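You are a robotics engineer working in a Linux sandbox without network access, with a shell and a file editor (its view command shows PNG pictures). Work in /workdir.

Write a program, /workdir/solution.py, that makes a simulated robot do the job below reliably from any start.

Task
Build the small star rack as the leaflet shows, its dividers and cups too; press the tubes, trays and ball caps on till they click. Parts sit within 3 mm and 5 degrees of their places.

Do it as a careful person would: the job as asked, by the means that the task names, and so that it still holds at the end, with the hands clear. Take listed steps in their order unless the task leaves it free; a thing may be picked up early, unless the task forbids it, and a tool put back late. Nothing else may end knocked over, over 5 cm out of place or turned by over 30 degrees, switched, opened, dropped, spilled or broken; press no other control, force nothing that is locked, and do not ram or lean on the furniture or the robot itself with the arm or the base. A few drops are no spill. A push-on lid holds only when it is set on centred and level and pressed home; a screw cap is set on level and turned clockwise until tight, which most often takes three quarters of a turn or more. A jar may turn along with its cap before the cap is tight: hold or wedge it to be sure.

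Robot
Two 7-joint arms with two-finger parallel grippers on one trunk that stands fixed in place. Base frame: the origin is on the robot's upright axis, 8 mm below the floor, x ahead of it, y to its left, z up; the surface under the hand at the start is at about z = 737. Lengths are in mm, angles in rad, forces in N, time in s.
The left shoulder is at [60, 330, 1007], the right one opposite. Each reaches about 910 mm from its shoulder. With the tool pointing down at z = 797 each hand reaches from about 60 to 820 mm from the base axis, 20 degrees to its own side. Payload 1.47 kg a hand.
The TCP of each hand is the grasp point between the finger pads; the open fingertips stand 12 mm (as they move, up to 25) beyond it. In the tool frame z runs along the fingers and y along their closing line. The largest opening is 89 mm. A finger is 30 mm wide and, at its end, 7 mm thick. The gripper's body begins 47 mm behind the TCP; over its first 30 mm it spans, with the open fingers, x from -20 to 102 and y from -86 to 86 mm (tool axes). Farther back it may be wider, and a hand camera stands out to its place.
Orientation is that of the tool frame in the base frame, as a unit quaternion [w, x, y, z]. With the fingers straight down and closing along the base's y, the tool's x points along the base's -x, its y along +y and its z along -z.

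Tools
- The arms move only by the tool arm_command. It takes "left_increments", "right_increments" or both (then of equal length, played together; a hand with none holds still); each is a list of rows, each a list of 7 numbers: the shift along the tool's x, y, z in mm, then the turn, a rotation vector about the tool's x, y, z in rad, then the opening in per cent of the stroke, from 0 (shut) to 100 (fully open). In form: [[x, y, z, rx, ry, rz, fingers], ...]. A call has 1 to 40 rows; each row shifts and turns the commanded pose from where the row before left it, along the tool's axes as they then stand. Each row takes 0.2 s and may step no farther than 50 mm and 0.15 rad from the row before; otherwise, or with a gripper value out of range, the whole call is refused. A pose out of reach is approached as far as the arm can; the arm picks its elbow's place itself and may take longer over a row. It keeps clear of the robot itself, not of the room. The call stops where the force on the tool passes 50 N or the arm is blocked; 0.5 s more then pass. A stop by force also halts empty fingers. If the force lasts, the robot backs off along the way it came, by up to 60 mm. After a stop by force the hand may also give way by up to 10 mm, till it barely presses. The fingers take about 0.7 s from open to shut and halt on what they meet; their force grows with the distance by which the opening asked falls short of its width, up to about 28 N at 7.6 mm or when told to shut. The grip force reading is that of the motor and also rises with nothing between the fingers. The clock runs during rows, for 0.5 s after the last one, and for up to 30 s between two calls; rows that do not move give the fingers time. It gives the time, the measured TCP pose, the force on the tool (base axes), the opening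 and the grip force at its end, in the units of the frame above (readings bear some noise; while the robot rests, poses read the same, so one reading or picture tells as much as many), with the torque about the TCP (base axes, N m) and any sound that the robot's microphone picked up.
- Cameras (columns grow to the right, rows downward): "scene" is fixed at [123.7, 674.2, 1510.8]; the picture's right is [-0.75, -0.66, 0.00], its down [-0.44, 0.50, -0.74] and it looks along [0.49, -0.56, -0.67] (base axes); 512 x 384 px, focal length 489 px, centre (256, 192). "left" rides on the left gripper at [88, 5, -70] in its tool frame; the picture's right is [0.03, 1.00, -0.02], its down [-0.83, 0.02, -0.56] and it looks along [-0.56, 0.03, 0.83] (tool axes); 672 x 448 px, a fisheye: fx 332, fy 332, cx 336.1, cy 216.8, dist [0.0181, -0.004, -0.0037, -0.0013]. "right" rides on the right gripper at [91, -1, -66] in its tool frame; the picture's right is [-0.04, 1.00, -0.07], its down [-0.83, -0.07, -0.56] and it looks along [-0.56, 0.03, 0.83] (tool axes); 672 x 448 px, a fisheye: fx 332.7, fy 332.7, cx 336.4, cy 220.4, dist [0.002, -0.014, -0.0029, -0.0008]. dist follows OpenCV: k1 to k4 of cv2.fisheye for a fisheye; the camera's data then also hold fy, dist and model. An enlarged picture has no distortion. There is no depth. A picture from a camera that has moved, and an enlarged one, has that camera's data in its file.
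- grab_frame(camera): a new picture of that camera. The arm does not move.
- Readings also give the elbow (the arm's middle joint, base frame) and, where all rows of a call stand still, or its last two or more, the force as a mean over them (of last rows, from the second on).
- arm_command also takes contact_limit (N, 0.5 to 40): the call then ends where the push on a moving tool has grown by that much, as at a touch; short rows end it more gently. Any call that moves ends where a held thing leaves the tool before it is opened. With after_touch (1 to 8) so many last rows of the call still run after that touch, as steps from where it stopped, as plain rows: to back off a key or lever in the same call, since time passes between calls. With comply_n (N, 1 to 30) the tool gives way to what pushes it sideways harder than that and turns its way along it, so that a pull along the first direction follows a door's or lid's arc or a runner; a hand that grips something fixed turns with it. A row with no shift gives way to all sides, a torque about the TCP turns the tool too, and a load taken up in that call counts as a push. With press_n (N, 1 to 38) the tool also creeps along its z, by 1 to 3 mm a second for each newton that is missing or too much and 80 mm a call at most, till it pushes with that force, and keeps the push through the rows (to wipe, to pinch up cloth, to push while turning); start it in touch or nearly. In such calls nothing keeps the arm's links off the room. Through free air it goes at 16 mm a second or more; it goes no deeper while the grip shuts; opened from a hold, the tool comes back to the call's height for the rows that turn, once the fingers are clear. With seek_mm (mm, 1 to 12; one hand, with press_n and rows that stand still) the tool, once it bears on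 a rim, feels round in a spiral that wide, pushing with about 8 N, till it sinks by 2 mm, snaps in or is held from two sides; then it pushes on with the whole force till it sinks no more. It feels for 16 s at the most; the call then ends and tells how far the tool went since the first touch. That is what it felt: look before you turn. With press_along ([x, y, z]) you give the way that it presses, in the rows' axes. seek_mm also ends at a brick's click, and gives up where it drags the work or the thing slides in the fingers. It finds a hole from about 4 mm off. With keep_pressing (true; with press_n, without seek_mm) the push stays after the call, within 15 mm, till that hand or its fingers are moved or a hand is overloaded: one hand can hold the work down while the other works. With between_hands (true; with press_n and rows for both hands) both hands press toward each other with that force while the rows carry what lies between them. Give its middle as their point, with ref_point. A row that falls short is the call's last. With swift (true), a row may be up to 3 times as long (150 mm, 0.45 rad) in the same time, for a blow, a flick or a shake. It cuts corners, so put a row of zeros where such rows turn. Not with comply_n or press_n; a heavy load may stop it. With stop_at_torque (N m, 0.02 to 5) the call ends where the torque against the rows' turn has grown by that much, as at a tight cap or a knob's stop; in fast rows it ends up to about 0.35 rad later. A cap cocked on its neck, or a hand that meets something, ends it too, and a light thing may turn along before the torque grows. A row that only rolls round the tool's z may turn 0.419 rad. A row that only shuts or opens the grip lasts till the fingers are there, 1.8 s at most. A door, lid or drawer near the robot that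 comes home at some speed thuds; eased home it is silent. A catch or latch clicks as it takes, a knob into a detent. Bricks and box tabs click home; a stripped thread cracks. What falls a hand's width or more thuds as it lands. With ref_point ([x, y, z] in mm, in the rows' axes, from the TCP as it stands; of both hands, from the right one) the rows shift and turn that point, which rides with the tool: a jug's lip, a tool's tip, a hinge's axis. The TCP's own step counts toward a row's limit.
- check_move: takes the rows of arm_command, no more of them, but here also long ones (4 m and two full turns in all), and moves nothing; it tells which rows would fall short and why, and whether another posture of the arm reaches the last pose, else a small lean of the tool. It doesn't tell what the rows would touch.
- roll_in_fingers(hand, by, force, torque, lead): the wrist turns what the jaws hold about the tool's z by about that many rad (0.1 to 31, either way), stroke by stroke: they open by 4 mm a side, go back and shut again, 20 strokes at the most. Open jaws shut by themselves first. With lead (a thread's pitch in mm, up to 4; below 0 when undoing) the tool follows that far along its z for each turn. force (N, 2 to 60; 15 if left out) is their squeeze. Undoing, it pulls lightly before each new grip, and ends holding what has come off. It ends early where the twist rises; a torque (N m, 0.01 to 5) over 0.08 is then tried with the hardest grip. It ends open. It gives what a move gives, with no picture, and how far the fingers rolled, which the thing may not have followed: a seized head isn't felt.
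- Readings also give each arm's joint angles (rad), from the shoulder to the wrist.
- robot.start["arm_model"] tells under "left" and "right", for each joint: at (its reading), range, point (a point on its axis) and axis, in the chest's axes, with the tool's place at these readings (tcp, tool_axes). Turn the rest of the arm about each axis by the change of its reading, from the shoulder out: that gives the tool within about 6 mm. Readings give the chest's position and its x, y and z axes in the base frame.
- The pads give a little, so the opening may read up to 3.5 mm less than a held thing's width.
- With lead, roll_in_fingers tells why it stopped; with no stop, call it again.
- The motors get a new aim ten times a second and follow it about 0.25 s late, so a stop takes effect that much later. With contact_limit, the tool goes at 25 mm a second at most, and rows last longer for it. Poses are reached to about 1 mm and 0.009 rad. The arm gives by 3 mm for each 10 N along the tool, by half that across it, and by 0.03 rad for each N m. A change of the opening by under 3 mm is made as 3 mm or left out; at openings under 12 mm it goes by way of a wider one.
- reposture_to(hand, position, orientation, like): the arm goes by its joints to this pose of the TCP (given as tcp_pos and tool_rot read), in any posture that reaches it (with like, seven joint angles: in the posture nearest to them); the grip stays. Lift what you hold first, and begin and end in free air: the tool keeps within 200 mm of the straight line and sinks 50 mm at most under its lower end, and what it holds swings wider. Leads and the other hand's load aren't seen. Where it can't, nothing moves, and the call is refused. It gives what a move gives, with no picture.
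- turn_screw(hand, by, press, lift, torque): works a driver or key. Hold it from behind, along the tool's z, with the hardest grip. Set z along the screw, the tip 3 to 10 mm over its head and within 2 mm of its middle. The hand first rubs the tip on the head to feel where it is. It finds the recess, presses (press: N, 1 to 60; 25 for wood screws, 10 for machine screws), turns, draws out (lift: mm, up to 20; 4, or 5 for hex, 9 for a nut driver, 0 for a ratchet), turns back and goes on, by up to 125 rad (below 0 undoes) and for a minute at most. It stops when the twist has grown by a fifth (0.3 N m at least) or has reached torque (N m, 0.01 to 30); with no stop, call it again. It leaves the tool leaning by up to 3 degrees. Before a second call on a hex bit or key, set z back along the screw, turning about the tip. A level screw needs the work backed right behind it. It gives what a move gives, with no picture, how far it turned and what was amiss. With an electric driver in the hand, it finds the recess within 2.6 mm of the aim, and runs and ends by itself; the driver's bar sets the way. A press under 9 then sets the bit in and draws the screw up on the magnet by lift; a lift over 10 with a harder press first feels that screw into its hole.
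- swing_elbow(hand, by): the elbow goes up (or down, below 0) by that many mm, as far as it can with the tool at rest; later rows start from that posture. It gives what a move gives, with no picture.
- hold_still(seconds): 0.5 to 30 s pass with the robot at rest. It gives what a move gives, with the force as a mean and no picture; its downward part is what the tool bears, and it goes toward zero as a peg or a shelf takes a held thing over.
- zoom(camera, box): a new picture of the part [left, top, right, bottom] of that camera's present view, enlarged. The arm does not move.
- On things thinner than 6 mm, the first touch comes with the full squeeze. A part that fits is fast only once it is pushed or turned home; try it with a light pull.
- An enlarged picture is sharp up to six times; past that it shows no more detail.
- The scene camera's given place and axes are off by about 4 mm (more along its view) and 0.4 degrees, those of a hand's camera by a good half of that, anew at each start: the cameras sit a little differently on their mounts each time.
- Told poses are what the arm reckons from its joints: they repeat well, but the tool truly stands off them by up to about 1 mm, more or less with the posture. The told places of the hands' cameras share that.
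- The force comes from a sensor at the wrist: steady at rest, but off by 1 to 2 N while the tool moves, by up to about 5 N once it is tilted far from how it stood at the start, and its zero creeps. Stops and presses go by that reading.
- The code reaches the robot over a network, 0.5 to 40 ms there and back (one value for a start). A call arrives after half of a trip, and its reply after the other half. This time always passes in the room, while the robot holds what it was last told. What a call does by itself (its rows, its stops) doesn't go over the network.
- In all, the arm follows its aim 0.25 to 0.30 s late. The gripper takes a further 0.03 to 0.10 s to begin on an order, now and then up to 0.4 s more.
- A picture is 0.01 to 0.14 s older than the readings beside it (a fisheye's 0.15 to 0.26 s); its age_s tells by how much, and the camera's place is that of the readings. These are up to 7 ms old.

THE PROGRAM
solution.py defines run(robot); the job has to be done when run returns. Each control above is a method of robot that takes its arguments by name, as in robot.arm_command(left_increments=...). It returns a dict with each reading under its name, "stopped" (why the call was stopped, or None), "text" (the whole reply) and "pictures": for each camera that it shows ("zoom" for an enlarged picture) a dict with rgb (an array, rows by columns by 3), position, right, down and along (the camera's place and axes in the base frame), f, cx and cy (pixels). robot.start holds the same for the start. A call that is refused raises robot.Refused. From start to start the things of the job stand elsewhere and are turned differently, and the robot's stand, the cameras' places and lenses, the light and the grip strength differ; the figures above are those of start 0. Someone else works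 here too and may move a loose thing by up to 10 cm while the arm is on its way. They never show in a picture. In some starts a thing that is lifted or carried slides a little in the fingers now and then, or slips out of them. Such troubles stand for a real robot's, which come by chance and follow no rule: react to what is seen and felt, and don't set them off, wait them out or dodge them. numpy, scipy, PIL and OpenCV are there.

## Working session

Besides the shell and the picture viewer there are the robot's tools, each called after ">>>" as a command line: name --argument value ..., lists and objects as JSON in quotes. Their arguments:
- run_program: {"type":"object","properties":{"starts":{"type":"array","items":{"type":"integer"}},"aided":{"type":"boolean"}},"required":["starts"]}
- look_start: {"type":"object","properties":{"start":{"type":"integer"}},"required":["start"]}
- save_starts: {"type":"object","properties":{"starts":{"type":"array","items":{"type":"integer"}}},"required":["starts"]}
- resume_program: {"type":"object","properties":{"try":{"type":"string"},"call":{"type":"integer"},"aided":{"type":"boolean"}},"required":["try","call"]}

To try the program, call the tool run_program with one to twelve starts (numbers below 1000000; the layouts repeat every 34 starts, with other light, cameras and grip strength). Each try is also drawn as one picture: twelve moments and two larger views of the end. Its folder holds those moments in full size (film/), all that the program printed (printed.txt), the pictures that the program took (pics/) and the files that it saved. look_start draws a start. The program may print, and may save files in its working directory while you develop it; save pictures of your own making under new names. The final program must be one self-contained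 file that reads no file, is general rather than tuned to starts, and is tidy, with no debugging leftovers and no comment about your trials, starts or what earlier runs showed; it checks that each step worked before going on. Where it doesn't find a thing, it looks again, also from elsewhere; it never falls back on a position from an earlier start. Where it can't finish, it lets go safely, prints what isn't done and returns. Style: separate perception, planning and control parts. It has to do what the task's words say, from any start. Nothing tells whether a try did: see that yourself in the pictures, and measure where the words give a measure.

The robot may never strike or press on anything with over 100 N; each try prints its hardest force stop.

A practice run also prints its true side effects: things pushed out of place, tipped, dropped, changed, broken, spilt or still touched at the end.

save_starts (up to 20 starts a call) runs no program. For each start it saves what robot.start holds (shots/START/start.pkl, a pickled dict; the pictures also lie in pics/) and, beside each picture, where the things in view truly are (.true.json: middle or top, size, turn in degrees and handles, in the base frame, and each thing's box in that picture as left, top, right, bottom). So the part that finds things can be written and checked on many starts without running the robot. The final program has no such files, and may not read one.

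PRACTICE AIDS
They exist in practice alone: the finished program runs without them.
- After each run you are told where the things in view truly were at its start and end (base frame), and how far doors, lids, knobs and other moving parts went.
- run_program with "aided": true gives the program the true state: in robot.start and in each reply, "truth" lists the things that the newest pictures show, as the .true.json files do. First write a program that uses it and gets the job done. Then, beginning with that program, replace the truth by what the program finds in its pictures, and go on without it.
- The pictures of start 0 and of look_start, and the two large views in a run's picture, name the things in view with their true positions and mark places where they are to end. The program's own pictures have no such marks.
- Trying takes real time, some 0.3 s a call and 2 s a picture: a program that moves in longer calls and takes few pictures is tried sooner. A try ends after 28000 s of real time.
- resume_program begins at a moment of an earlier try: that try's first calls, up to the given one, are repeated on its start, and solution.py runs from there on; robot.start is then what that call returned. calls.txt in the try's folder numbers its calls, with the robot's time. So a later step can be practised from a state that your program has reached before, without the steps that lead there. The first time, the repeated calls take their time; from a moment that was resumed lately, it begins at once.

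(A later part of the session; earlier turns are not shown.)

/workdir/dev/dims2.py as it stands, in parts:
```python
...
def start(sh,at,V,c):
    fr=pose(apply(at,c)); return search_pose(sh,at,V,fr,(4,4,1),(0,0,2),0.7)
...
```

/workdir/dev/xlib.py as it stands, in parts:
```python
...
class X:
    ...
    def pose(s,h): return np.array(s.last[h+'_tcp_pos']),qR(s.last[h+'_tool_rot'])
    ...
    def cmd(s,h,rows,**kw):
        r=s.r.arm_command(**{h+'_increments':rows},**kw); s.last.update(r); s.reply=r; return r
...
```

```bash
cd /workdir && cat src/75* src/80* dev/tap.py lg
```

```text
# ======================================================================================
# CONTROL: looking, taking, putting and pressing
# ======================================================================================

# Half the width (mm) of an enlarged picture of each kind, and how far over its seat each first meets the rack.
CLOSE_UP = {"tray": 125, "divider": 75, "tube": 48, "cap": 32, "cup": 55}
ENTRY = {"tray": PEG, "divider": RIM - FLOOR_TOP, "tube": PEG, "cap": PEG, "cup": 16.0}
PRESS_SPOTS = {"tray": np.c_[POSTS, [TRAY_HEIGHT] * 4][[0, 3, 2, 1]], "tube": [Z * TUBE_LENGTH], "cap": [Z * (BALL_HEIGHT + BALL_RADIUS)]}
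TOUCH, PRESS = 4.0, 38.0


class Hands:
    """Both arms at work on a scene; one works while the other rests."""

    def __init__(self, robot, scene):
        self.scene = scene
        self.arms = [Arm(robot, side) for side in ("left", "right")]
        self.hint = scene.board[:3, 3]

    @property
    def loads(self):
        return [arm.load.part for arm in self.arms if arm.load]

    def terrain(self, without=None):
        return Terrain(self.scene.board, self.scene.others(without))

    def rest(self, arm):
        if arm.busy:
            arm.follow(plan_route(arm, self.terrain(), arm.rest))
            arm.busy = False

    def travel(self, arm, goal, opening=None):
        for other in self.arms:
            if other is not arm:
                self.rest(other)
        arm.busy = True
        if opening is not None and not arm.load:
            arm.asked = opening
        arm.follow(plan_route(arm, self.terrain(), goal))
        arm.raise_elbow()

    def lift_clear(self, arm, least=0.0):
        """Goes straight up till the fingers, and what they hold, are over everything near them."""
        points = hand_points(arm, round(arm.opening))[0]
        if arm.load:
            points = np.vstack([points, apply(arm.load.held, HULLS[arm.load.part.kind])])
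        rise = max(self.terrain().rise_in_transit(apply(arm.aim, points), 6) + 5, least)
        if rise > 1:
            arm.move(shifted(arm.aim, Z * min(rise, 90)), 9)

    def view_of(self, target, distance, way=-Z, spin=None):
        """Brings a camera to where it sees a target, and gives that arm."""
        arm, tool = plan_look(self.arms, self.terrain(), target, distance, way, spin)
        self.travel(arm, tool, STROKE)
        return arm

    def survey(self):
        """Looks over the whole table, and finds the board and the parts."""
        rows = [(370, 340), (590, 360), (590, 120), (370, 110), (370, -110), (590, -120), (590, -360), (370, -340)]
        views = [self.view_of(np.array((x, y, BOARD_GUESS)), 360, spin=math.pi).look() for x, y in rows]
        board = find_board(views)
        if board.support < 0.2:
            raise Trouble("the board is not to be seen")
        self.scene.board = shifted(board.at, Z * 1.5)
        self.scene.find(views)
        self.scene.level_board()
        self.search(lambda: not self.scene.missing(), views, 6)

    def search(self, found, views=(), most=12):
        """Looks, each time where least has been seen, till found() holds; tells whether it does."""
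        views = list(views)
        for count in range(most):
            if found():
                break
            spot = self.scene.least_seen(views, self.hint)
            ways = [-Z] + [unit((math.cos(side), math.sin(side), -1.3)) for side in count + np.arange(6)]
            built = Shape()
            for part in self.scene.built:
                built.add_solids(part.shape, part.at)
            way = min(ways, key=lambda way: built.hides(spot + grid(steps(40, 20), steps(40, 20), [0]), spot - 330 * way).mean())
            views.append(self.view_of(spot, 330 if count % 3 < 2 else 250, way).look())
            self.scene.find(views[-8:], self.loads, spot, (230, 280))
        return found()

    def examine(self, arm, part):
        """Fits a loose part from close by, and sees whether its neighbours are still where they were."""
        wide = arm.look()
        self.scene.forget_moved(wide, part)
        if not self.scene.refit(part, [wide if part.kind == "tray" else arm.look(part.middle, CLOSE_UP[part.kind] + 6)]):
            self.scene.parts.remove(part)
            self.hint = part.middle
            raise Trouble(f"the {part} is not where it was")
        if self.scene.missing(self.loads):
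            self.scene.find([wide], self.loads, part.middle, (200, 200))

    def look_at_load(self, arm):
        """Measures how the hand holds its load, and gives the views."""
        load = arm.load
        middle = apply(arm.at @ load.held, PROBES[load.part.kind].mean(0))
        views = [arm.look()]
        if load.part.kind in ROUND:
            views.append(arm.look(middle - 8 * Z, CLOSE_UP[load.part.kind] + 6))
        fit = fit_held(load, [view.mask(self.scene.built) for view in views])
        if fit.support < SURE or arm.opening < load.grasp.width - 4.5:
            raise Slipped(arm)
        load.held, load.part.at = inverse(views[0].tool) @ fit.at, fit.at
        return views

    def pick_up(self, part, goal):
        """Takes a loose part so that it can go to a goal, and gives the arm; None if no arm can do that."""
        arm = None
        for _ in range(4):
            terrain = self.terrain(part)
            pick = plan_pick(self.arms, terrain, part, goal)
            if pick is None:
                return None
            lowest = apply(pick.tool, hand_points(pick.arm, round(pick.grasp.opening))[0])[:, 2].min()
            over = shifted(pick.tool, Z * max(APPROACH, terrain.top + TUBE_LENGTH + 12 - lowest))
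            distance, angle = gap_between(pick.arm.aim, over)
            if pick.arm is arm and distance < 14 and angle < 0.3:
                break
            arm = pick.arm
            self.travel(arm, over, pick.grasp.opening)
            self.examine(arm, part)
        arm = pick.arm
        self.travel(arm, over, pick.grasp.opening)
        self.hint, part.views = part.middle, []
        if arm.feel(pick.tool, TOUCH + 1) > 3.5:
            raise Trouble(f"the fingers met something on their way to the {part}")
        self.scene.parts.remove(part)
        arm.set_opening(0)
        arm.load = Load(part, pick.grasp, inverse(pick.tool) @ part.at)
        arm.load.held[:3, 3] += (arm.aim[:3, 3] - arm.at[:3, 3]) @ arm.at[:3, :3] * (1, 0, 1)
        if abs(arm.opening - pick.grasp.width + 1) > 3.6:
            slipped = Slipped(arm)
            arm.set_opening(max(pick.grasp.opening, arm.opening + 4))
            raise slipped
        self.lift_clear(arm)
        self.look_at_load(arm)
        return arm

    def carry_over(self, arm, goal, height):
        """Brings the load to a height over a goal."""
        tool = plan_put(arm, self.terrain(), goal)
        if tool is None:
            raise Trouble(f"the {arm.load.part} can't be put down as it is held")
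        self.travel(arm, shifted(tool, Z * height))

    def tool_for(self, arm, goal):
        """The tool pose nearest to the present one that puts the load at a goal."""
        load = arm.load
        return nearest_like(load.part.kind, goal, arm.aim @ load.held) @ inverse(load.held)

    def let_go(self, arm):
        """Opens the fingers and rises; the load is then part of the scene again."""
        load, arm.load = arm.load, None
        load.part.at = arm.at @ load.held
        self.scene.parts.append(load.part)
        arm.set_opening(load.grasp.opening)
        self.lift_clear(arm)

    def set_down(self, arm, goal):
        """Puts the load down on the board."""
        self.carry_over(arm, goal, TUBE_LENGTH + 14)
        self.look_at_load(arm)
        tool = self.tool_for(arm, goal)
        arm.move(shifted(tool, Z * (TUBE_LENGTH + 8)))
        self.hint = goal[:3, 3]
        if arm.feel(shifted(tool, Z * 6), TOUCH) > 2 or arm.feel(shifted(tool, -Z * 2), TOUCH - 1, 2.0) > 6:
            raise Trouble(f"the {arm.load.part} met something on its way down")
        self.let_go(arm)

    def see_rack(self, arm, views, without=None):
        if not self.scene.fit_rack(views, [arm.load.part] if arm.load else [], without):
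            raise Trouble("the rack is not where it was")

    def seat(self, arm, seat):
        """Lowers the load into its seat in the rack, and lets go."""
        scene, part = self.scene, arm.load.part
        entry = ENTRY[part.kind]
        self.carry_over(arm, scene.rack @ seat, entry + 16)
        for attempt in range(6):
            self.see_rack(arm, self.look_at_load(arm))
            tool = self.tool_for(arm, scene.rack @ seat)
            distance, angle = gap_between(arm.aim, shifted(tool, Z * (entry + 16)))
            if distance > 7 or angle > 0.09:
                self.carry_over(arm, scene.rack @ seat, entry + 16)
                continue
            arm.move(shifted(tool, Z * (entry + 6)), 4)
            arm.feel(shifted(tool, Z * (3.5 if part.kind == "cap" else -1)), TOUCH, 3.0)
            self.look_at_load(arm)
            goal = nearest_like(part.kind, scene.rack @ seat, part.at)
            off = apply(inverse(goal) @ part.at, HULLS[part.kind]) - HULLS[part.kind]
            if off[:, 2].max() < 7.5 and length(off[:, :2]).max() < 4.5:
                part.seat = inverse(scene.rack) @ goal
                self.let_go(arm)
                scene.move_rack(scene.rack)
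                return
            arm.move(shifted(arm.aim, Z * (tool[2, 3] + entry + 16 - arm.aim[2, 3])), 6)
        raise Trouble(f"the {part} does not go into its place")

    def check_seated(self, arm, part):
        """Looks at a part in the rack, and tells how far its highest and its most displaced point are from the seat."""
        views = [arm.look()]
        if part.kind in ROUND:
            views.append(arm.look(part.middle, CLOSE_UP[part.kind]))
        self.see_rack(arm, views, part)
        fit = self.scene.fit_seated(part, views)
        if fit.support < SURE:
            self.scene.parts.remove(part)
            self.hint = part.middle
            raise Trouble(f"the {part} did not stay in its place")
        off = apply(inverse(part.at) @ fit.at, HULLS[part.kind]) - HULLS[part.kind]
        return off[:, 2].max(), length(off).max()

    def press(self, part, spot):
        """Presses a spot of a part down with shut fingertips, and tells whether there was a click."""
        arm, tool = plan_press(self.arms, self.terrain(), apply(part.at, spot))
        self.travel(arm, shifted(tool, Z * 15), 0)
        before, clicks = apply(part.at, spot), arm.clicks
        self.check_seated(arm, part)
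        tool = shifted(tool, apply(part.at, spot) - before)
        arm.move(shifted(tool, Z * 7), 5)
        give = unit(-Z - tool[2, 2] * tool[:3, 2])
        arm.feel(shifted(tool, Z * 2), PRESS, 3.0)
        arm.feel(shifted(tool, Z * 2 + 22 * give), PRESS, 2.0)
        arm.move(shifted(tool, Z * 15), 6)
        return arm.clicks > clicks

    def finish(self, part):
        """Presses a seated part home where it is a push fit, and checks it."""
        for spot in PRESS_SPOTS.get(part.kind, []):
            self.press(part, spot)
        arm = next(arm for arm in self.arms if arm.busy)
        if part.kind == "divider":
            across = part.at[:3, 0] * np.sign(part.at[:3, 0] @ (part.middle - arm.chain.shoulder))
            arm = self.view_of(part.middle, 190, unit(0.8 * across - Z))
        self.check_seated(arm, part)
        part.home = True


# ======================================================================================
# THE JOB
# ======================================================================================

SPARE_TRIES = 5


class Job:
    def __init__(self, robot):
        self.scene = Scene()
        self.hands = Hands(robot, self.scene)

    def open_seats(self, step):
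        taken = [part.seat[:3, 3] for part in self.scene.built if step.takes(part)]
        return [seat for seat in step.seats if all(length(seat[:3, 3] - place) > 10 for place in taken)]

    def done(self, step):
        return not self.open_seats(step) and all(part.home for part in self.scene.built if step.takes(part))

    def candidates(self, step):
        """The loose parts that a step takes; missing ones are looked for first."""
        scene, hands = self.scene, self.hands
        if scene.missing():
            hands.search(lambda: not scene.missing(), most=3)
        if not hands.search(lambda: any(step.takes(part) for part in scene.loose)):
            raise Trouble(f"no {step.colour} {step.kind} is to be found")
        return [part for part in scene.loose if step.takes(part)]

    def relay(self, part, goal, later=None):
        """Moves a loose part to a spot from where it can go to its goal."""
        rest = plan_relay(self.hands.arms, self.scene, part, goal, later)
        arm = None if rest is None else self.hands.pick_up(part, rest)
        if arm is None:
            raise Trouble(f"no hand can get at the {part}")
        self.hands.set_down(arm, rest)

    def fetch(self, part, goal):
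        """Takes a part for a goal, by way of a stopover if need be, and gives the arm that holds it."""
        for _ in range(3):
            if part.kind == "cap" and not part.views:
                self.hands.examine(self.hands.view_of(part.middle, 210), part)
            arm = self.hands.pick_up(part, goal)
            if arm:
                return arm
            self.relay(part, goal)
        raise Trouble(f"the {part} can't be brought to its place")

    def terrain_before(self, step, rack, without):
        """The terrain as it will be when the last part of a step is fetched."""
        steps_done = LEAFLET[:LEAFLET.index(step) + 1]
        built = [Part(done.colour, done.kind, rack @ seat) for done in steps_done[:-1] for seat in done.seats]
        later = [part for part in self.scene.loose if part is not without and any(other.takes(part) for other in LEAFLET[len(steps_done):])]
        return Terrain(self.scene.board, built + later)

    def clear_round(self, rack, base):
        """Moves away the parts that are in the way of the rack, or that it would shut in as it grows."""
        for part in self.scene.loose:
            gap = outside_rack(rack[None], apply(part.at, HULLS[part.kind]))[0]
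            if part is not base and part in self.scene.parts and gap < 130:
                step = [step for step in LEAFLET if step.takes(part)][-1]
                later, goal = self.terrain_before(step, rack, part), rack @ step.seats[0]
                if gap < 8 or not any(stays_in_reach(self.hands.arms, part, rack @ seat, later) for seat in step.seats):
                    self.relay(part, goal, later)

    def lay_base(self, step):
        """Puts the base tray where the rack can be built."""
        hands, base = self.hands, self.candidates(step)[0]
        site = choose_site(hands.arms, self.scene, base)
        if gap_between(site, base.at)[0] > 0:
            for part in self.scene.others(base):
                if outside_rack(site[None], apply(part.at, HULLS[part.kind]))[0] < 8:
                    later = Terrain(self.scene.board, self.scene.others(part) + [Part(base.colour, base.kind, site)])
                    self.relay(part, site @ [other for other in LEAFLET if other.takes(part)][-1].seats[0], later)
            arm = self.fetch(base, site)
            hands.set_down(arm, site)
            hands.examine(arm, base)
        base.seat, base.home = pose(), True

    def add_part(self, step):
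        """Builds one more part of a step in."""
        scene, hands = self.scene, self.hands
        part = next((part for part in scene.built if not part.home), None)
        if part is None:
            if step.kind == "tube" and len(self.open_seats(step)) == len(step.seats):
                self.clear_round(scene.rack, None)
            parts, seats = self.candidates(step), self.open_seats(step)
            i, j = choose_pair(hands.arms, scene, parts, [scene.rack @ seat for seat in seats])
            part = parts[i]
            hands.seat(self.fetch(part, scene.rack @ seats[j]), seats[j])
        hands.finish(part)

    def recover(self, trouble):
        """Gets the hands clear and empty after a trouble."""
        hands = self.hands
        if isinstance(trouble, Slipped):
            hands.hint = trouble.where
        for arm in hands.arms:
            if arm.busy:
                hands.lift_clear(arm)
            if arm.load:
                step = next(step for step in LEAFLET if step.takes(arm.load.part) and not self.done(step))
                rest = plan_unload(hands.arms, arm, self.scene, self.scene.rack @ step.seats[0] if self.scene.built else arm.load.part.at)
                if rest is None:
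                    raise Trouble(f"there is no room to put the {arm.load.part} down")
                hands.set_down(arm, rest)

    def work_on(self, step):
        trouble, spare = None, SPARE_TRIES
        while trouble or not self.done(step):
            try:
                if trouble:
                    self.recover(trouble)
                    trouble = None
                elif step is LEAFLET[0]:
                    self.lay_base(step)
                else:
                    self.add_part(step)
            except Trouble as new:
                print(f"Step {LEAFLET.index(step) + 1}: {new}.")
                trouble, spare = new, spare - 1
                if spare < 0:
                    raise

    def build(self):
        self.hands.survey()
        for step in LEAFLET:
            self.work_on(step)

    def leave(self):
        for arm in self.hands.arms:
            self.hands.rest(arm)


def run(robot):
    job = Job(robot)
    try:
        job.build()
    except Trouble as trouble:
        print(f"Stopped: {trouble}.")
    job.leave()
    undone = [f"{number} ({step.colour} {step.kind})" for number, step in enumerate(LEAFLET, 1) if not job.done(step)]
    print("Steps not done: " + ", ".join(undone) if undone else "The rack is built.")




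# ---------------------------------------------------------------- dev tap (not in the final build)
import pickle, time, traceback, os
np.set_printoptions(precision=1, suppress=True, linewidth=200)
_T = dict(t=0, n=0, log=open('log.txt', 'w'), fits=[], k=0, truth=None)
def _log(*a): print('%6.1f #%d' % (_T['t'], _T['n']), *a, file=_T['log'], flush=True)
def _p(t): return '%s r%s' % (t[:3, 3], turn_of(t) / DEG)
def _d(a, b): return '%s r%s' % (a[:3, 3] - b[:3, 3], turn_of(a @ inverse(b)) / DEG)
class _Tap:
    def __init__(s, r): s.r = r; s.start = r.start; s.Refused = r.Refused
    def __getattr__(s, k):
        def f(**kw):
            r = getattr(s.r, k)(**kw); _T['n'] += 1; _T['t'] = r.get('t', _T['t']); _T['reply'] = r
            if r.get('heard'): _log('   HEARD', r['heard'])
            if r.get('stopped') and 'as much as was asked' not in r['stopped']: _log('   STOP', r['stopped'])
            if k not in ('arm_command', 'zoom', 'grab_frame'): _log('   ', k, {a: b for a, b in kw.items() if np.size(b) < 8})
            return r
        return f
def _wrap(owner, name, before=None, after=None):
    old = owner[name] if isinstance(owner, dict) else getattr(owner, name)
    def new(*a, **kw):
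        if before: before(*a, **kw)
        r = old(*a, **kw)
        if after: after(r, *a, **kw)
        return r
    owner.__setitem__(name, new) if isinstance(owner, dict) else setattr(owner, name, new)
def _rec(tag, views, **kw):
    _T['k'] += 1
    _T['fits'].append(dict(k=_T['k'], tag=tag, views=[dict(v.meta, solids=(v.blockers.frames, v.blockers.halves, v.blockers.rounds)) for v in views if hasattr(v, 'meta')], **kw))
    return 'f%d' % _T['k']
def _look_after(v, arm, *a, **k):
    v.meta = dict(n=_T['n'], side=arm.side, camera=v.camera, told=v.told, tool=v.tool, focal=v.focal, centre=v.centre, lens=v.lens, opening=arm.opening, mount=arm.mount)
    cv2.imwrite('v%04d.jpg' % _T['n'], v.rgb[..., ::-1], [cv2.IMWRITE_JPEG_QUALITY, 96, cv2.IMWRITE_JPEG_SAMPLING_FACTOR, cv2.IMWRITE_JPEG_SAMPLING_FACTOR_444])
_G = globals()
_wrap(Arm, 'look', after=_look_after)
_wrap(Arm, 'feel', after=lambda r, s, goal, force, *a: _log('   feel', s.side[0], force, 'left %.1f' % r, 'off', _d(s.at, goal), 'F', s.force))
_wrap(Arm, 'set_opening', after=lambda r, s, w: _log('   opening', w, '->', s.opening, 'F', s.force))
_wrap(Arm, 'follow', after=lambda r, s, poses: _log('   go', s.side[0], len(poses), s.at[:3, 3], 'tilt %d spin %d' % (angle_between(s.at[:3, 2], -Z) / DEG, spin_of(s.at) / DEG), 'err', _d(s.at, poses[-1]), 'q3 %.1f' % s.joints[2]))
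_wrap(_G, 'fit_held', after=lambda f, load, views: _log('   held', load.part.kind, _rec('held', views, kind=load.part.kind, at=f.at, prior=views[0].tool @ load.held, pad=load.grasp.pad, width=load.grasp.width), 's%.2f n%d' % (f.support, f.count), 'moved', _d(pose(-load.grasp.pad) @ inverse(views[0].tool) @ f.at @ inverse(load.held) @ pose(load.grasp.pad), pose())))
def _refit0(s, part, views): _T['was'] = part.at; _T['old'] = list(part.views)
_wrap(Scene, 'refit', _refit0, lambda ok, s, part, views: _log('   refit', part, _rec('refit', _T['old'] + views, kind=part.kind, at=part.at, prior=_T['was']), ok, 's%.2f' % edge_support(part.shape, part.at, views).support, part.at[:3, 3], 'tilt %.0f' % (tilt_of(part.at) / DEG), 'moved', _d(part.at, _T['was'])))
def _rack0(s, *a, **k): _T['was'] = s.rack
def _rack1(ok, s, views, also=(), without=None):
    top = max((p for p in s.built if p.kind == 'tray' and p is not without), key=lambda p: p.seat[2, 3])
    _log('   rack', _rec('rack', views, kind='tray', at=top.at, prior=_T['was'] @ top.seat), ok, 's%.2f' % _T['sup'], 'moved', _d(top.at, _T['was'] @ top.seat), 'tilt %.2f' % (tilt_of(s.rack) / DEG))
_wrap(_G, 'refine_pose', after=lambda f, *a, **k: _T.__setitem__('sup', f.support))
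_wrap(Scene, 'fit_rack', _rack0, _rack1)
_wrap(Scene, 'fit_seated', after=lambda f, s, part, views: _log('   seated', part, _rec('seated', views, kind=part.kind, at=f.at, prior=part.at), 's%.2f n%d' % (f.support, f.count), 'off', _d(inverse(part.at) @ f.at, pose())))
def _find0(s, *a, **k): _T['parts'] = list(s.parts)
_wrap(Scene, 'find', _find0, lambda r, s, views, *a, **k: _log('find', _rec('find', views, board=s.board, parts=[(p.colour, p.kind, p.at, p.seat) for p in _T['parts']], args=a[1:], new=[(p.colour, p.kind, p.at) for p in s.parts if p not in _T['parts']]), '; '.join('%s %s t%d' % (p, p.middle.round(), tilt_of(p.at) / DEG) for p in s.parts if p not in _T['parts']), 'missing', s.missing()))
_wrap(Scene, 'forget_moved', _find0, lambda r, s, view, target: [_log('   FORGOT', p, p.middle, _rec('forgot', [view.mask(s.parts)], kind=p.kind, at=p.at, prior=p.at)) for p in _T['parts'] if p not in s.parts])
_wrap(_G, 'plan_pick', after=lambda p, arms, t, part, goal: _log(' pick?', part, part.middle.round(), p and '%s grasp %d cost %.1f' % (p.arm.side, GRASPS[part.kind].index(p.grasp), p.cost)))
_wrap(_G, 'choose_site', after=lambda r, arms, s, base: _log('site', _p(r), 'from', _p(base.at), 'board', _p(s.board)))
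for _n in ('set_down', 'seat', 'press', 'finish', 'search'): _wrap(Hands, _n, lambda *a, _n=_n, **k: _log(' ' + _n.upper()))
for _n in ('relay', 'recover'): _wrap(Job, _n, lambda s, a, *b, _n=_n: _log(_n.upper(), a))
def _state(job):
    import copy
    d = dict(board=job.scene.board, parts=[(p.colour, p.kind, p.at, p.seat, p.home) for p in job.scene.parts], arms=[(a.mount, a.told_mount, a.aim, a.asked, a.busy, a.lens.__dict__ | dict(rgb=None, tones=None, _field=None, _open=None, hand=None, blockers=None)) for a in job.hands.arms], model={k: job.hands.arms[0].robot.start[k] for k in ('arm_model', 'chest position', 'chest axes')})
    _T.setdefault('states', {})[_T['n']] = d
def _add0(job, step): _state(job); _log('== STEP', LEAFLET.index(step) + 1, step.colour, step.kind, 'cpu %.0f' % time.process_time())
_wrap(Job, 'add_part', _add0); _wrap(Job, 'lay_base', _add0)
_run = run
def run(robot):
    t0 = time.time()
    try: _run(_Tap(robot))
    except Exception: print(traceback.format_exc()[-1500:]); _log(traceback.format_exc())
    pickle.dump(dict(fits=_T['fits'], states=_T.get('states')), open('fits.pkl', 'wb')); print('wall %.0f sim %.0f cpu %.0f calls %d' % (time.time() - t0, _T['t'], time.process_time(), _T['n']))
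#!/bin/bash
# lg RUN START FROM TO [all]: log lines between two times
f=$(printf "/workdir/runs/%03d_start%s/log.txt" $1 $2)
awk -v a=${3:-0} -v b=${4:-99999} '($1+0>=a && $1+0<=b) || $2 !~ /^#/' $f | { if [ -z "$5" ]; then grep -v "   go \|SEARCH\|   opening"; else cat; fi; } | sed -E 's/ +/ /g; s/\[ /[/g; s/ \]/]/g; s/-0\. /0 /g; s/([0-9])\. /\1 /g' | cut -c1-${W:-170}
```

```bash
cd /workdir && ls runs | tail -20; grep -n "PRESS" runs/012_start1/log.txt | head; W=210 ./lg 12 1 0 9999 all | awk '/PRESS/{c=9} c>0{print; c--}' | head -70; cat runs/012_start1/calls.txt | tail -5 | cut -c1-300
```

```text
008_start0
009_start0
010_start1
010_start10
010_start13
010_start16
010_start17
010_start18
010_start19
010_start2
010_start4
010_start6
010_start7
010_start8
011_start0
011_start1
012_start0
012_start1
012_start2
012_start4
141: 206.2 #115  PRESS
178: 242.2 #149  PRESS
225: 286.1 #193  PRESS
257: 315.0 #220  PRESS
288: 347.2 #243  PRESS
296: 357.5 #249  PRESS
304: 367.1 #255  PRESS
312: 377.1 #261  PRESS
318: 379.4 #263  PRESS
326: 389.5 #269  PRESS
 206.2 #115 PRESS
 208.7 #116 go l 8 [486.1 160.9 887.3] tilt 0 spin 134 err [-0.9 0.2 0.5] r[0 -0.1 -0.3] q3 0.1
 208.7 #118 rack f35 True s0.68 moved [0.9 -0.5 1.] r[-0.1 -0.1 -0.1] tilt 0.10
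 208.7 #118 seated white tube f36 s0.62 n332 off [-0.6 0.1 -4.4] r[-1.8 -2.5 0.]
 210.0 #119 go l 2 [488.1 160.1 879.7] tilt 0 spin 135 err [0.4 -0.3 0.] r[0 -0.1 0.2] q3 0.1
 211.2 #120 feel l 38.0 left 0.0 off [-0.3 0.2 -0.6] r[0 -0.1 0.2] F [-0.2 0 0.8]
 214.1 #121 feel l 38.0 left 0.0 off [5.7 -1.9 20.1] r[-0.2 -1.1 0.2] F [-4.2 2.1 32.1]
 216.0 #122 go l 6 [487.6 160.2 887.3] tilt 0 spin 135 err [-0.1 -0.2 -0.4] r[0 -0.1 0.2] q3 0.1
 216.0 #124 rack f37 True s0.68 moved [0.1 -0.3 -0.4] r[0.1 0 -0.] tilt 0.04
 242.2 #149 PRESS
 243.3 #150 go l 1 [606.8 142.5 886.9] tilt 0 spin 149 err [0.6 -0.1 0.1] r[-0.3 -0.2 -0.] q3 0.1
 243.3 #152 rack f47 True s0.63 moved [0.1 0.1 0.1] r[0 0.1 -0.1] tilt 0.13
 243.3 #152 seated white tube f48 s0.81 n330 off [-0.2 0.4 -1.9] r[-1.5 -0.1 0.]
 244.7 #153 go l 2 [606.8 142.3 878.3] tilt 0 spin 149 err [0.2 -0.2 -0.6] r[0.2 0.2 -0.] q3 0.0
 245.8 #154 feel l 38.0 left 0.0 off [0.4 0 -0.] r[0.2 0.2 -0.] F [-0.2 0.1 0.4]
 248.7 #155 HEARD snap
 248.7 #155 feel l 38.0 left 0.0 off [6.9 -1.2 20.6] r[-0.4 -1.3 0.1] F [-0.9 1.9 27.4]
 250.7 #156 go l 6 [606.7 142.1 886.6] tilt 0 spin 149 err [0.1 -0.4 -0.3] r[-0.2 0.1 -0.] q3 0.1
 286.1 #193 PRESS
 288.0 #194 go l 5 [581.2 -31.4 886.7] tilt 0 spin 74 err [-0.2 0.4 -0.3] r[0 -0.3 -0.2] q3 0.3
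 288.0 #196 rack f64 True s0.59 moved [-0.2 -0.2 -0.] r[-0.1 -0.1 0.] tilt 0.28
 288.0 #196 seated white tube f65 s0.84 n392 off [0.9 -0.7 3.2] r[0.2 0.4 -0.]
 289.4 #197 go l 2 [581.1 -32.4 879.3] tilt 0 spin 74 err [0 -0.6 0.2] r[0 -0.3 -0.2] q3 0.3
 290.5 #198 feel l 38.0 left 0.0 off [0.4 -0.1 -0.] r[-0.2 0.3 0.3] F [0 0.1 0.8]
 293.4 #199 HEARD snap
 293.4 #199 feel l 38.0 left 0.0 off [5.2 -2.4 20.3] r[-0.9 -0.9 0.5] F [-0.2 1.6 24.1]
 295.4 #200 go l 6 [581 -31.5 886.9] tilt 0 spin 75 err [-0.1 0.3 -0.2] r[-0.2 0.3 0.3] q3 0.3
 315.0 #220 PRESS
 317.3 #221 go l 7 [462.4 -15.2 886.7] tilt 0 spin 89 err [0.2 -0.6 -0.4] r[-0.1 0.1 -0.2] q3 0.4
 317.3 #223 rack f73 True s0.63 moved [-0.1 -0.1 -0.3] r[-0.1 0.2 0.1] tilt 0.26
 317.3 #223 seated white tube f74 s0.87 n378 off [-0.3 -0.9 2.7] r[0.3 -0.1 -0.]
 318.6 #224 go l 2 [462.3 -15 879.1] tilt 0 spin 89 err [-0.3 -0.2 0.] r[-0.1 0.1 -0.2] q3 0.4
 319.8 #225 feel l 38.0 left 0.0 off [1 0.1 0.1] r[-0.1 0.1 -0.2] F [0.6 0.5 0.3]
 322.7 #226 feel l 38.0 left 0.0 off [5.2 -5 20.7] r[-0.4 -1.2 0.2] F [-2.5 3.3 30.8]
 324.6 #227 go l 6 [462.7 -15.5 887.6] tilt 0 spin 90 err [0.1 -0.7 0.5] r[0 -0.2 0.1] q3 0.4
 324.6 #229 rack f75 True s0.63 moved [0.4 0.5 0.3] r[0 -0.1 0.1] tilt 0.30
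 347.2 #243 PRESS
 350.3 #244 go l 11 [486.6 159.7 933.6] tilt 0 spin -164 err [-0.3 0.7 0.1] r[-0.1 -0.4 0.1] q3 0.2
 350.3 #245 rack f82 True s0.74 moved [-1.1 0.8 1.7] r[0.2 0.4 -0.1] tilt 0.08
 350.3 #245 seated yellow tray f83 s0.83 n500 off [-0.7 0 0.3] r[0 0.2 0.1]
 351.6 #246 go l 2 [486.6 159.4 927.6] tilt 0 spin -164 err [-0.5 0.2 -0.3] r[-0.1 -0.4 0.1] q3 0.2
 352.7 #247 feel l 38.0 left 0.0 off [0.4 -0.3 -0.2] r[0.1 0.4 0.1] F [0.3 0.1 0.1]
 355.6 #248 feel l 38.0 left 0.0 off [3.9 -1.6 20.4] r[-0.2 -0.6 -0.1] F [-7.8 4.4 33.2]
 357.5 #249 go l 6 [487 158.9 935.7] tilt 0 spin -165 err [-0.1 -0.3 -0.2] r[0.1 0.4 -0.1] q3 0.2
 357.5 #249 PRESS
 359.9 #250 go l 7 [606.2 141.4 934.8] tilt 0 spin -164 err [0.4 -0.6 -1.1] r[-0.1 -0.1 0.1] q3 0.1
 359.9 #251 rack f84 True s0.69 moved [2.5 -0.4 -0.5] r[-0.1 -0.1 0.4] tilt 0.16
 359.9 #251 seated yellow tray f85 s0.81 n384 off [0.2 -0.2 1.4] r[0 0 0.1]
 361.1 #252 go l 2 [607.6 142.2 927.8] tilt 0 spin -164 err [0.1 -0.1 0.3] r[-0.1 -0.1 0.1] q3 0.1
 362.3 #253 feel l 38.0 left 0.0 off [0.2 0.2 -0.4] r[-0.1 -0.1 0.1] F [0.4 0.4 0.7]
 365.2 #254 feel l 38.0 left 0.0 off [5.3 -0.3 20.] r[-0.2 -1.1 0.2] F [-0.4 2.8 25.6]
 367.1 #255 go l 6 [607.4 142.3 935.1] tilt 0 spin -164 err [-0.1 0 -0.4] r[0.1 0.4 0.1] q3 0.1
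 367.1 #255 PRESS
 369.8 #256 go l 9 [583.4 -32.1 934.5] tilt 0 spin 180 err [-0.1 -0.1 -0.9] r[0 0 0.] q3 0.2
 369.8 #257 rack f86 True s0.71 moved [-0.9 -0.1 -1.7] r[-0.1 0 0.5] tilt 0.18
 369.8 #257 seated yellow tray f87 s0.78 n472 off [-0.2 0.1 2.5] r[0.2 0 0.1]
 371.1 #258 go l 2 [583.3 -31.9 925.1] tilt 0 spin 180 err [-0.1 -0.4 -0.7] r[0 0 0.] q3 0.2
 372.2 #259 feel l 38.0 left 0.0 off [0 -0.1 0.8] r[-0.1 0 0.] F [-0.3 -0.4 1.8]
 375.1 #260 feel l 38.0 left 0.0 off [4.6 -1.7 21.6] r[-0.8 -1.4 0.1] F [-0.8 2 24.7]
 377.1 #261 go l 6 [582.9 -31.4 934.] tilt 0 spin -180 err [-0.5 0.1 0.2] r[-0.1 -0.1 0.] q3 0.2
 377.1 #261 PRESS
 379.4 #262 go l 7 [464.8 -16.5 933.1] tilt 0 spin 180 err [0.4 -0.3 -0.3] r[0 0 0.] q3 0.3
 379.4 #263 rack f88 False s0.00 moved [0 0 0.] r[0 0 0.] tilt 0.18
 379.4 #263 RECOVER the rack is not where it was
 379.4 #263 == STEP 4 yellow tray cpu 50
 379.4 #263 FINISH
 379.4 #263 PRESS
 382.2 #264 go l 9 [487.1 158.6 933.9] tilt 0 spin -165 err [0.2 0.2 0.6] r[0 0 -0.1] q3 0.1
 382.2 #265 rack f89 True s0.68 moved [0.2 -0.5 1.4] r[0.1 0.1 -0.2] tilt 0.07
 382.2 #265 seated yellow tray f90 s0.81 n500 off [0.1 -0.4 1.8] r[-0.1 0.1 0.3]
291 427.3 s arm_command
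292 427.3 s grab_frame
293 428.5 s arm_command
294 428.5 s grab_frame
295 432.0 s arm_command
```

```bash
cd /workdir && grep -c . runs/012_start1/calls.txt; sed -n 116,123p runs/012_start1/calls.txt; for s in 0 1 4; do echo start $s; grep "HEARD\|== STEP\|STOP\|feel . 38.0 left 0.0 off \[ *[0-9]*\.[0-9]* *-*[0-9.]* *[12][0-9]\." runs/012_start$s/log.txt | sed -E 's/ +/ /g' | cut -c1-110 | head -40; done; cat dev/xlib.py | head -60
```

```text
295
116 208.7 s arm_command
117 208.7 s grab_frame
118 208.7 s zoom
119 210.0 s arm_command
120 211.2 s arm_command
121 214.1 s arm_command
122 216.0 s arm_command
123 216.0 s grab_frame
start 0
 35.8 #19 == STEP 1 pink tray cpu 23
 79.4 #34 == STEP 2 purple divider cpu 24
 110.0 #51 == STEP 2 purple divider cpu 26
 138.4 #68 == STEP 3 white tube cpu 27
 176.5 #106 feel r 38.0 left 0.0 off [ 5.8 2.5 19.9] r[ 0.4 -0.9 0.2] F [-2.3 -1.8 29.3]
 178.4 #109 == STEP 3 white tube cpu 32
 214.3 #136 HEARD snap
 214.3 #136 feel l 38.0 left 0.0 off [ 5.1 0.2 19.9] r[-0.8 -1. -0.2] F [-1.7 2.4 26.6]
 216.2 #139 == STEP 3 white tube cpu 35
 249.3 #164 HEARD snap
 249.3 #164 feel r 38.0 left 0.0 off [ 4.6 0.1 19.8] r[ 0.4 -1. -0.1] F [-1.6 -1.4 24.9]
 251.2 #167 == STEP 3 white tube cpu 37
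 286.8 #193 HEARD snap
 286.8 #193 feel l 38.0 left 0.0 off [ 3.9 -1. 19.9] r[-0.5 -0.4 0. ] F [-8.7 5.4 34.7]
 288.7 #196 == STEP 4 yellow tray cpu 39
 326.4 #216 feel r 38.0 left 0.0 off [ 4. 0. 18.8] r[ 0.1 -1.5 0.3] F [-0.9 -2.4 22.6]
 330.8 #219 == STEP 4 yellow tray cpu 41
 338.6 #224 feel r 38.0 left 0.0 off [ 4. 0.2 19.4] r[ 0.3 -1.1 0.3] F [-0.9 -2.4 22. ]
 343.0 #227 == STEP 4 yellow tray cpu 42
 350.9 #232 feel r 38.0 left 0.0 off [ 4.3 0.2 19.8] r[ 0.2 -1.1 -0.1] F [-0.8 -1.5 21.9]
 355.2 #235 == STEP 4 yellow tray cpu 43
 363.1 #240 feel r 38.0 left 0.0 off [ 4.3 -0.2 20. ] r[ 0.5 -1.5 -0.1] F [-0.6 -2.6 22.5]
 367.4 #243 == STEP 4 yellow tray cpu 43
 375.3 #248 feel r 38.0 left 0.0 off [ 4.2 -0. 19.9] r[ 0.2 -1.1 -0.1] F [-1. -1.8 23.3]
 379.6 #251 == STEP 4 yellow tray cpu 44
 387.5 #256 feel r 38.0 left 0.0 off [ 4.5 -0.1 20.2] r[ 0.3 -1.4 -0.1] F [-0.8 -2.6 23.2]
start 1
 34.1 #18 == STEP 1 pink tray cpu 22
 74.3 #29 STOP stopped in row 12 (right hand): the held thing left the tool; the commanded pose is now the mea
 75.9 #30 == STEP 1 pink tray cpu 24
 78.2 #32 == STEP 2 purple divider cpu 25
 107.9 #49 == STEP 2 purple divider cpu 26
 145.0 #73 == STEP 3 white tube cpu 28
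 214.1 #121 feel l 38.0 left 0.0 off [ 5.7 -1.9 20.1] r[-0.2 -1.1 0.2] F [-4.2 2.1 32.1]
 216.0 #124 == STEP 3 white tube cpu 38
 248.7 #155 HEARD snap
 248.7 #155 feel l 38.0 left 0.0 off [ 6.9 -1.2 20.6] r[-0.4 -1.3 0.1] F [-0.9 1.9 27.4]
 250.7 #158 == STEP 3 white tube cpu 41
 293.4 #199 HEARD snap
 293.4 #199 feel l 38.0 left 0.0 off [ 5.2 -2.4 20.3] r[-0.9 -0.9 0.5] F [-0.2 1.6 24.1]
 295.4 #202 == STEP 3 white tube cpu 45
 322.7 #226 feel l 38.0 left 0.0 off [ 5.2 -5. 20.7] r[-0.4 -1.2 0.2] F [-2.5 3.3 30.8]
 324.6 #229 == STEP 4 yellow tray cpu 47
 355.6 #248 feel l 38.0 left 0.0 off [ 3.9 -1.6 20.4] r[-0.2 -0.6 -0.1] F [-7.8 4.4 33.2]
 365.2 #254 feel l 38.0 left 0.0 off [ 5.3 -0.3 20. ] r[-0.2 -1.1 0.2] F [-0.4 2.8 25.6]
 375.1 #260 feel l 38.0 left 0.0 off [ 4.6 -1.7 21.6] r[-0.8 -1.4 0.1] F [-0.8 2. 24.7]
 379.4 #263 == STEP 4 yellow tray cpu 50
 387.6 #268 feel l 38.0 left 0.0 off [ 4.3 -1.6 21. ] r[-0.1 -1.1 -0.1] F [-7.1 4.5 33.6]
 397.1 #274 feel l 38.0 left 0.0 off [ 5. -0.2 20.2] r[-0.2 -1.4 0.1] F [-0.4 2.4 25.5]
 413.1 #282 feel r 38.0 left 0.0 off [ 3.5 -0.3 19.4] r[ 0.1 -1. -0.1] F [-1.8 -6.8 28. ]
 417.4 #285 == STEP 4 yellow tray cpu 51
 424.8 #288 == STEP 4 yellow tray cpu 51
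 426.0 #290 == STEP 4 yellow tray cpu 52
 427.3 #292 == STEP 4 yellow tray cpu 52
start 4
 34.9 #18 == STEP 1 pink tray cpu 25
 82.9 #33 == STEP 2 purple divider cpu 27
 114.5 #51 == STEP 2 purple divider cpu 28
 142.2 #68 == STEP 3 white tube cpu 29
 183.3 #101 HEARD snap
 183.3 #101 feel l 38.0 left 0.0 off [ 3.6 -2.8 20. ] r[-0.8 -0.3 -0.1] F [-6.8 6. 35.4]
 185.2 #104 == STEP 3 white tube cpu 34
 219.7 #135 feel l 38.0 left 0.0 off [ 6.5 -3. 20.5] r[-0.9 -1.2 -0.1] F [ 0.2 0.5 26.4]
 221.7 #138 == STEP 3 white tube cpu 37
 268.1 #184 HEARD snap
 268.1 #184 feel l 38.0 left 0.0 off [ 1.2 -4.6 20. ] r[-0.7 -0.6 -0. ] F [-5. 3.1 28.2]
 270.0 #187 == STEP 3 white tube cpu 40
 310.1 #220 HEARD snap
 310.1 #220 feel r 38.0 left 0.0 off [ 6.7 -0. 19.8] r[ 0.2 -1.3 -0.2] F [-1.2 -4.3 29.3]
 312.0 #223 == STEP 4 yellow tray cpu 43
 345.4 #244 feel r 38.0 left 0.0 off [ 0.8 6.3 19.8] r[ 0.7 -1. -0.1] F [-6.3 -0.6 31.2]
 355.1 #250 HEARD snap
 355.1 #250 feel r 38.0 left 0.0 off [ 4.2 2.7 18.8] r[ 0.5 -1. -0.2] F [-0.8 -1.6 24. ]
 359.8 #253 == STEP 4 yellow tray cpu 45
 368.2 #258 feel r 38.0 left 0.0 off [ 1.5 5.4 20.1] r[ 0.9 -0.8 0.3] F [-6.2 -0.8 30.3]
 377.9 #264 feel r 38.0 left 0.0 off [ 4.3 3.2 20.8] r[ 0.7 -1.2 -0. ] F [-0.8 -1. 26.7]
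 382.5 #267 == STEP 4 yellow tray cpu 46
 391.0 #272 feel r 38.0 left 0.0 off [ 1.1 5.6 20. ] r[ 1.2 -0.7 0.2] F [-5.9 -0.5 29.5]
 400.6 #278 feel r 38.0 left 0.0 off [ 3.2 3. 20.1] r[ 0.6 -1.1 0. ] F [-1.2 -1.1 25.2]
 410.6 #284 feel r 38.0 left 0.0 off [ 5.7 -0.3 20.1] r[ 0.1 -1.4 0. ] F [-1. -3.6 28.7]
 414.9 #287 == STEP 4 yellow tray cpu 47
 423.1 #292 feel r 38.0 left 0.0 off [ 1.5 6.5 19.6] r[ 0.7 -0.6 0. ] F [-5.9 -0.5 29.2]
 432.8 #298 feel r 38.0 left 0.0 off [ 3.6 3.4 20.6] r[ 0.9 -0.9 -0.3] F [-0.5 -1.1 25.5]
 442.9 #304 feel r 38.0 left 0.0 off [ 6.2 -0.6 20.2] r[ 0.1 -1.3 -0.1] F [-1. -4.2 28.7]
 447.1 #307 == STEP 4 yellow tray cpu 49
 455.4 #312 feel r 38.0 left 0.0 off [ 1.5 6.1 19.6] r[ 0.5 -1. 0. ] F [-5.9 -0.3 28.7]
 465.0 #318 feel r 38.0 left 0.0 off [ 3.9 3.7 20. ] r[ 0.7 -1.2 0.3] F [-1.1 -0.6 25.2]
 475.1 #324 feel r 38.0 left 0.0 off [ 6.4 -0.1 20.5] r[ 0.1 -1.4 0. ] F [-0.1 -3.7 30. ]
 479.4 #327 == STEP 4 yellow tray cpu 50
 487.6 #332 feel r 38.0 left 0.0 off [ 2.1 6.2 20.1] r[ 0.8 -1. 0. ] F [-4.8 -0.4 31.1]
 497.3 #338 feel r 38.0 left 0.0 off [ 4.3 3.2 20. ] r[ 0.8 -1. 0. ] F [-1.1 -0.9 25.5]
 507.3 #344 feel r 38.0 left 0.0 off [ 6.4 -0.2 20.8] r[-0. -1.4 -0.1] F [-1. -4.2 30.8]
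import numpy as np, pickle, time
from scipy.spatial.transform import Rotation as Rot
from PIL import Image
def qR(q): return Rot.from_quat([q[1],q[2],q[3],q[0]]).as_matrix()
def Rz(a): return Rot.from_rotvec([0,0,a]).as_matrix()
def Ry(a): return Rot.from_rotvec([0,a,0]).as_matrix()
def Rx(a): return Rot.from_rotvec([a,0,0]).as_matrix()
DOWN=np.diag([-1.,1,-1])
def tool(yaw,pitch=0): return Rz(np.radians(yaw))@DOWN@Ry(np.radians(pitch))
class X:
    def __init__(s,robot):
        s.r=robot; s.last=dict(robot.start); s.open={'left':100,'right':100}; s.shots=[]
    def pose(s,h): return np.array(s.last[h+'_tcp_pos']),qR(s.last[h+'_tool_rot'])
    def rows(s,h,p,R,step=40,astep=0.14):
        p0,R0=s.pose(h); p=np.array(p,float)
        rv=Rot.from_matrix(R0.T@R).as_rotvec()
        n=int(max(1,np.ceil(np.linalg.norm(p-p0)/step),np.ceil(np.linalg.norm(rv)/astep)))
        out=[];Rc=R0
        for i in range(n):
            out.append(list(Rc.T@(p-p0)/n)+list(rv/n)+[s.open[h]])
            Rc=Rc@Rot.from_rotvec(rv/n).as_matrix()
        return [[float(x) for x in r] for r in out]
    def cmd(s,h,rows,**kw):
        r=s.r.arm_command(**{h+'_increments':rows},**kw); s.last.update(r); s.reply=r; return r
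    def go(s,h,p,R,step=40,astep=0.14,v=True,**kw):
        rows=s.rows(h,p,R,step,astep)
        for i in range(0,len(rows),40): r=s.cmd(h,rows[i:i+40],**kw)
        p1,R1=s.pose(h)
        if v: print('go',h,np.round(p,1),'err',np.round(p1-p,1),np.round(np.degrees(Rot.from_matrix(R1@R.T).as_rotvec()),2),r['stopped'],'t',r['t'],np.round(r[h+'_joint angles'],2),'F',r[h+'_wrist_force'],list(r.get('pictures',{})))
        return r
    def grip(s,h,pct):
        s.open[h]=pct; r=s.cmd(h,[[0,0,0,0,0,0,pct]]); print('grip',pct,r[h+'_opening'],r[h+'_gripper_force'],r['t']); return r
    def keep(s,name,h,r,key):
        p=dict(r['pictures'][key]); p['name']=name; p['hand']=h; p['tcp'],p['R']=s.pose(h) if h!='scene' else (None,None); p['truth']=r.get('truth'); p['opening']=s.last.get(h+'_opening')
        s.shots.append(p); Image.fromarray(p['rgb']).save(name+'.png'); return p
    def grab(s,h,name): return s.keep(name,h,s.r.grab_frame(camera=h),h)
    def zoom(s,h,box,name): return s.keep(name,h,s.r.zoom(camera=h,box=[int(round(b)) for b in box]),'zoom')
    def save(s): pickle.dump(s.shots,open('shots.pkl','wb'))
    def cam(s,h):
        st=s.r.start; P=st['pictures'][h]; p0,R0=np.array(st[h+'_tcp_pos']),qR(st[h+'_tool_rot'])
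        C=np.stack([P['right'],P['down'],P['along']],1)
        return R0.T@(P['position']-p0),R0.T@C,P
    def px(s,h,X):
        c,C,P=s.cam(h); p,R=s.pose(h); v=(R@C).T@(np.array(X)-p-R@c)
        r=np.hypot(v[0],v[1]); th=np.arctan2(r,v[2]); k=P['dist']; d=th*(1+k[0]*th**2+k[1]*th**4+k[2]*th**6+k[3]*th**8)
        return np.array([P['cx']+P['f']*d*v[0]/r,P['cy']+P['f']*d*v[1]/r]),np.linalg.norm(v)
    def zat(s,h,X,rad,name):
        u,d=s.px(h,X); w=max(332*rad/d,20)
        return s.zoom(h,[max(0,u[0]-w),max(0,u[1]-w),min(672,u[0]+w),min(448,u[1]+w)],name)
    def view(s,h,X,dist,yaw,pitch=0,**kw):
        c,C,P=s.cam(h); R=tool(yaw,pitch); cam=np.array(X)-dist*(R@C[:,2])
        return s.go(h,cam-R@c,R,**kw)
```

```bash
cd /workdir && cp solution.py tmp/sol_012.py && cat dev/xlib.py > solution.py && cat >> solution.py <<'EOF'

def run(robot):
    x=X(robot); h='left'; x.open[h]=0
    p0,R0=x.pose(h); q0=np.array(robot.start[h+'_joint angles'])
    def rep(tag,r):
        p,R=x.pose(h)
        print(tag,'t',r['t'],'d',np.round(p-p0,1),'F',r[h+'_wrist_force'],'dq',np.round((np.array(r[h+'_joint angles'])-q0)*1000).astype(int),r.get('heard'),r['stopped'])
    print(q0)
    z=[0,0,0,0,0,0,0]
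    tot=0
    for k in range(9):
        r=x.cmd(h,[[0,0,1.5,0,0,0,0]]*2+[z]*2); tot+=3; rep('plain %d'%tot,r)
        if r['stopped'] or r[h+'_wrist_force'][2]>41: break
    r=x.cmd(h,[z]*10); rep('wait',r)
    r=x.cmd(h,[[0,0,-tot/4,0,0,0,0]]*4+[z]*2); rep('back',r)
    r=x.cmd(h,[z]*15,press_n=38); rep('press',r); print(r['text'][:900])
    r=x.cmd(h,[z]*3); rep('after',r)
EOF
```

```text
(no output)
```

>>> resume_program --try "012_start1" --call 120

```text
start 1: the program ran to its end; ended at 232 s after 13 calls; force stops 0; side effects: mini tube1 is still touched; picture: runs/013_start1/film.png
truly, at the start (base frame, mm): pink star tray middle [578.0, 114.0, 760.0], turned 132.0 degrees; purple divider middle [345.0, 175.0, 751.0], turned -159.0 degrees; purple divider middle [314.0, 188.0, 751.0], turned -173.0 degrees; purple divider middle [383.0, 46.0, 751.0], turned -12.0 degrees; purple divider middle [327.0, 31.0, 751.0], turned 157.0 degrees; purple hanging cup middle [312.0, 434.0, 753.0], turned -66.0 degrees; purple hanging cup middle [378.0, -210.0, 753.0], turned 135.0 degrees; yellow star tray middle [516.0, 456.0, 760.0], turned 84.0 degrees; orange star tray middle [621.0, -220.0, 756.0], turned 139.0 degrees; white tube middle [420.0, -75.0, 765.0], turned 23.0 degrees; white tube middle [375.0, 312.0, 765.0], turned 146.0 degrees; white tube middle [463.0, -173.0, 765.0], turned 89.0 degrees; white tube middle [421.0, -115.0, 765.0], turned -70.0 degrees; blue tube middle [368.0, 403.0, 765.0], turned 36.0 degrees; blue tube middle [358.0, 482.0, 765.0], turned 158.0 degrees; blue tube middle [357.0, 376.0, 765.0], turned -19.0 degrees
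truly, at the end (base frame, mm): pink star tray middle [541.0, 63.0, 760.0], turned 83.0 degrees; purple divider middle [345.0, 175.0, 751.0], turned -159.0 degrees; purple divider middle [314.0, 188.0, 751.0], turned -173.0 degrees; purple divider middle [546.0, 103.0, 767.0], turned -97.0 degrees; purple divider middle [536.0, 23.0, 767.0], turned 83.0 degrees; purple hanging cup middle [312.0, 434.0, 753.0], turned -66.0 degrees; purple hanging cup middle [378.0, -210.0, 753.0], turned 135.0 degrees; yellow star tray middle [516.0, 456.0, 760.0], turned 84.0 degrees; orange star tray middle [621.0, -220.0, 756.0], turned 139.0 degrees; white tube middle [420.0, -75.0, 765.0], turned 23.0 degrees; white tube middle [493.0, 158.0, 813.0], turned 131.0 degrees; white tube middle [463.0, -174.0, 765.0], turned 89.0 degrees; white tube middle [421.0, -115.0, 765.0], turned -70.0 degrees; blue tube middle [368.0, 403.0, 765.0], turned 36.0 degrees; blue tube middle [359.0, 482.0, 765.0], turned 158.0 degrees; blue tube middle [358.0, 376.0, 765.0], turned -19.0 degrees
[ 0.319  0.087  0.059  2.222 -0.005  0.831 -0.4  ]
plain 3 t 212.5 d [ 0.9 -0.3 -0.8] F [-0.8, 0.0, 4.6] dq [ 0  4  0 -2 -2 -5  0] None None
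plain 6 t 213.8 d [ 1.5 -0.8 -0.8] F [-1.3, 0.6, 8.8] dq [ 0  6  0 -2 -2 -7  2] None None
plain 9 t 215.1 d [ 2.3 -0.9 -0.8] F [-1.3, 0.8, 13.0] dq [  0   6   0  -2  -2 -12   0] None None
plain 12 t 216.5 d [ 3.8 -1.9 -1.2] F [-1.1, 1.0, 16.9] dq [  0   9   0  -4  -4 -18   2] None None
plain 15 t 217.8 d [ 4.9 -1.6 -1.3] F [-0.6, 1.0, 21.0] dq [  0  11   0  -4  -4 -23   2] None None
plain 18 t 219.1 d [ 4.3 -2.1 -2.1] F [-5.4, 2.0, 26.1] dq [  0  12   0  -4  -4 -21   2] snap None
plain 21 t 220.5 d [ 4.4 -2.2 -2.1] F [-6.9, 3.2, 32.1] dq [  0  11   0  -2  -4 -25   2] None None
plain 24 t 221.8 d [ 4.7 -2.4 -2.2] F [-9.6, 4.5, 37.6] dq [  0  12   0  -4  -5 -25   4] None None
plain 27 t 223.1 d [ 6.4 -3.1 -2.3] F [-8.3, 3.2, 40.7] dq [  0  16   0  -5  -5 -32   4] None None
wait t 225.6 d [ 6.7 -3.2 -2.3] F [-7.5, 2.8, 40.4] dq [  0  16   0  -5  -5 -33   4] None None
back t 227.4 d [ 0.7 -0.1  0.2] F [0.2, 0.0, 0.4] dq [-3  2  2 -2 -2  2  0] None None
press t 230.9 d [ 5.3 -2.4 -2.1] F [-9.0, 2.5, 38.3] dq [ -3  12   4  -2  -4 -28   2] None None
t: 230.9
left_tcp_pos: [492.7, 158.2, 872.3]
left_tool_rot: [-0.001, 0.925, -0.381, 0.01]
left_wrist_force: [-9.0, 2.5, 38.3]
left_mean force: [-8.11, 2.73, 32.49]
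left_wrist_torque: [0.21, 0.31, -0.01]
left_opening: 0.0
left_gripper_force: 21.9
left_joint angles: [0.316, 0.099, 0.063, 2.22, -0.009, 0.803, -0.398]
left_elbow: [135.9, 301.9, 1292.9]
right_tcp_pos: [329.2, -480.5, 1100.9]
right_tool_rot: [0.0, 1.0, 0.0, 0.0]
right_wrist_force: [-0.2, -0.2, -0.2]
right_mean force: [-0.15, -0.24, -0.22]
right_wrist_torque: [0.05, -0.02, 0.01]
right_opening: 29.7
right_gripper_force: 0.1
right_joint angles: [1.009, -1.114, -0.74, 2.094, -0.702, 1.932, 0.335]
right_elbow: [-41.1, -556.9, 1171.0]
left joints allow a turn about the tool's z of: [2.618, -3.491]
chest position: [-0.8, -0.2, 1006.9]
chest axes: [[1.0, 0.0, 0.0008], [0.0, 1.0, 0.0001], [-0.0008, -0.0001, 1.0]]
after t 232.0 d [ 5.3 -2.6 -2.1] F [-7.0, 2.7, 36.0] dq [ -3  12   4  -2  -5 -30   2] None None
```

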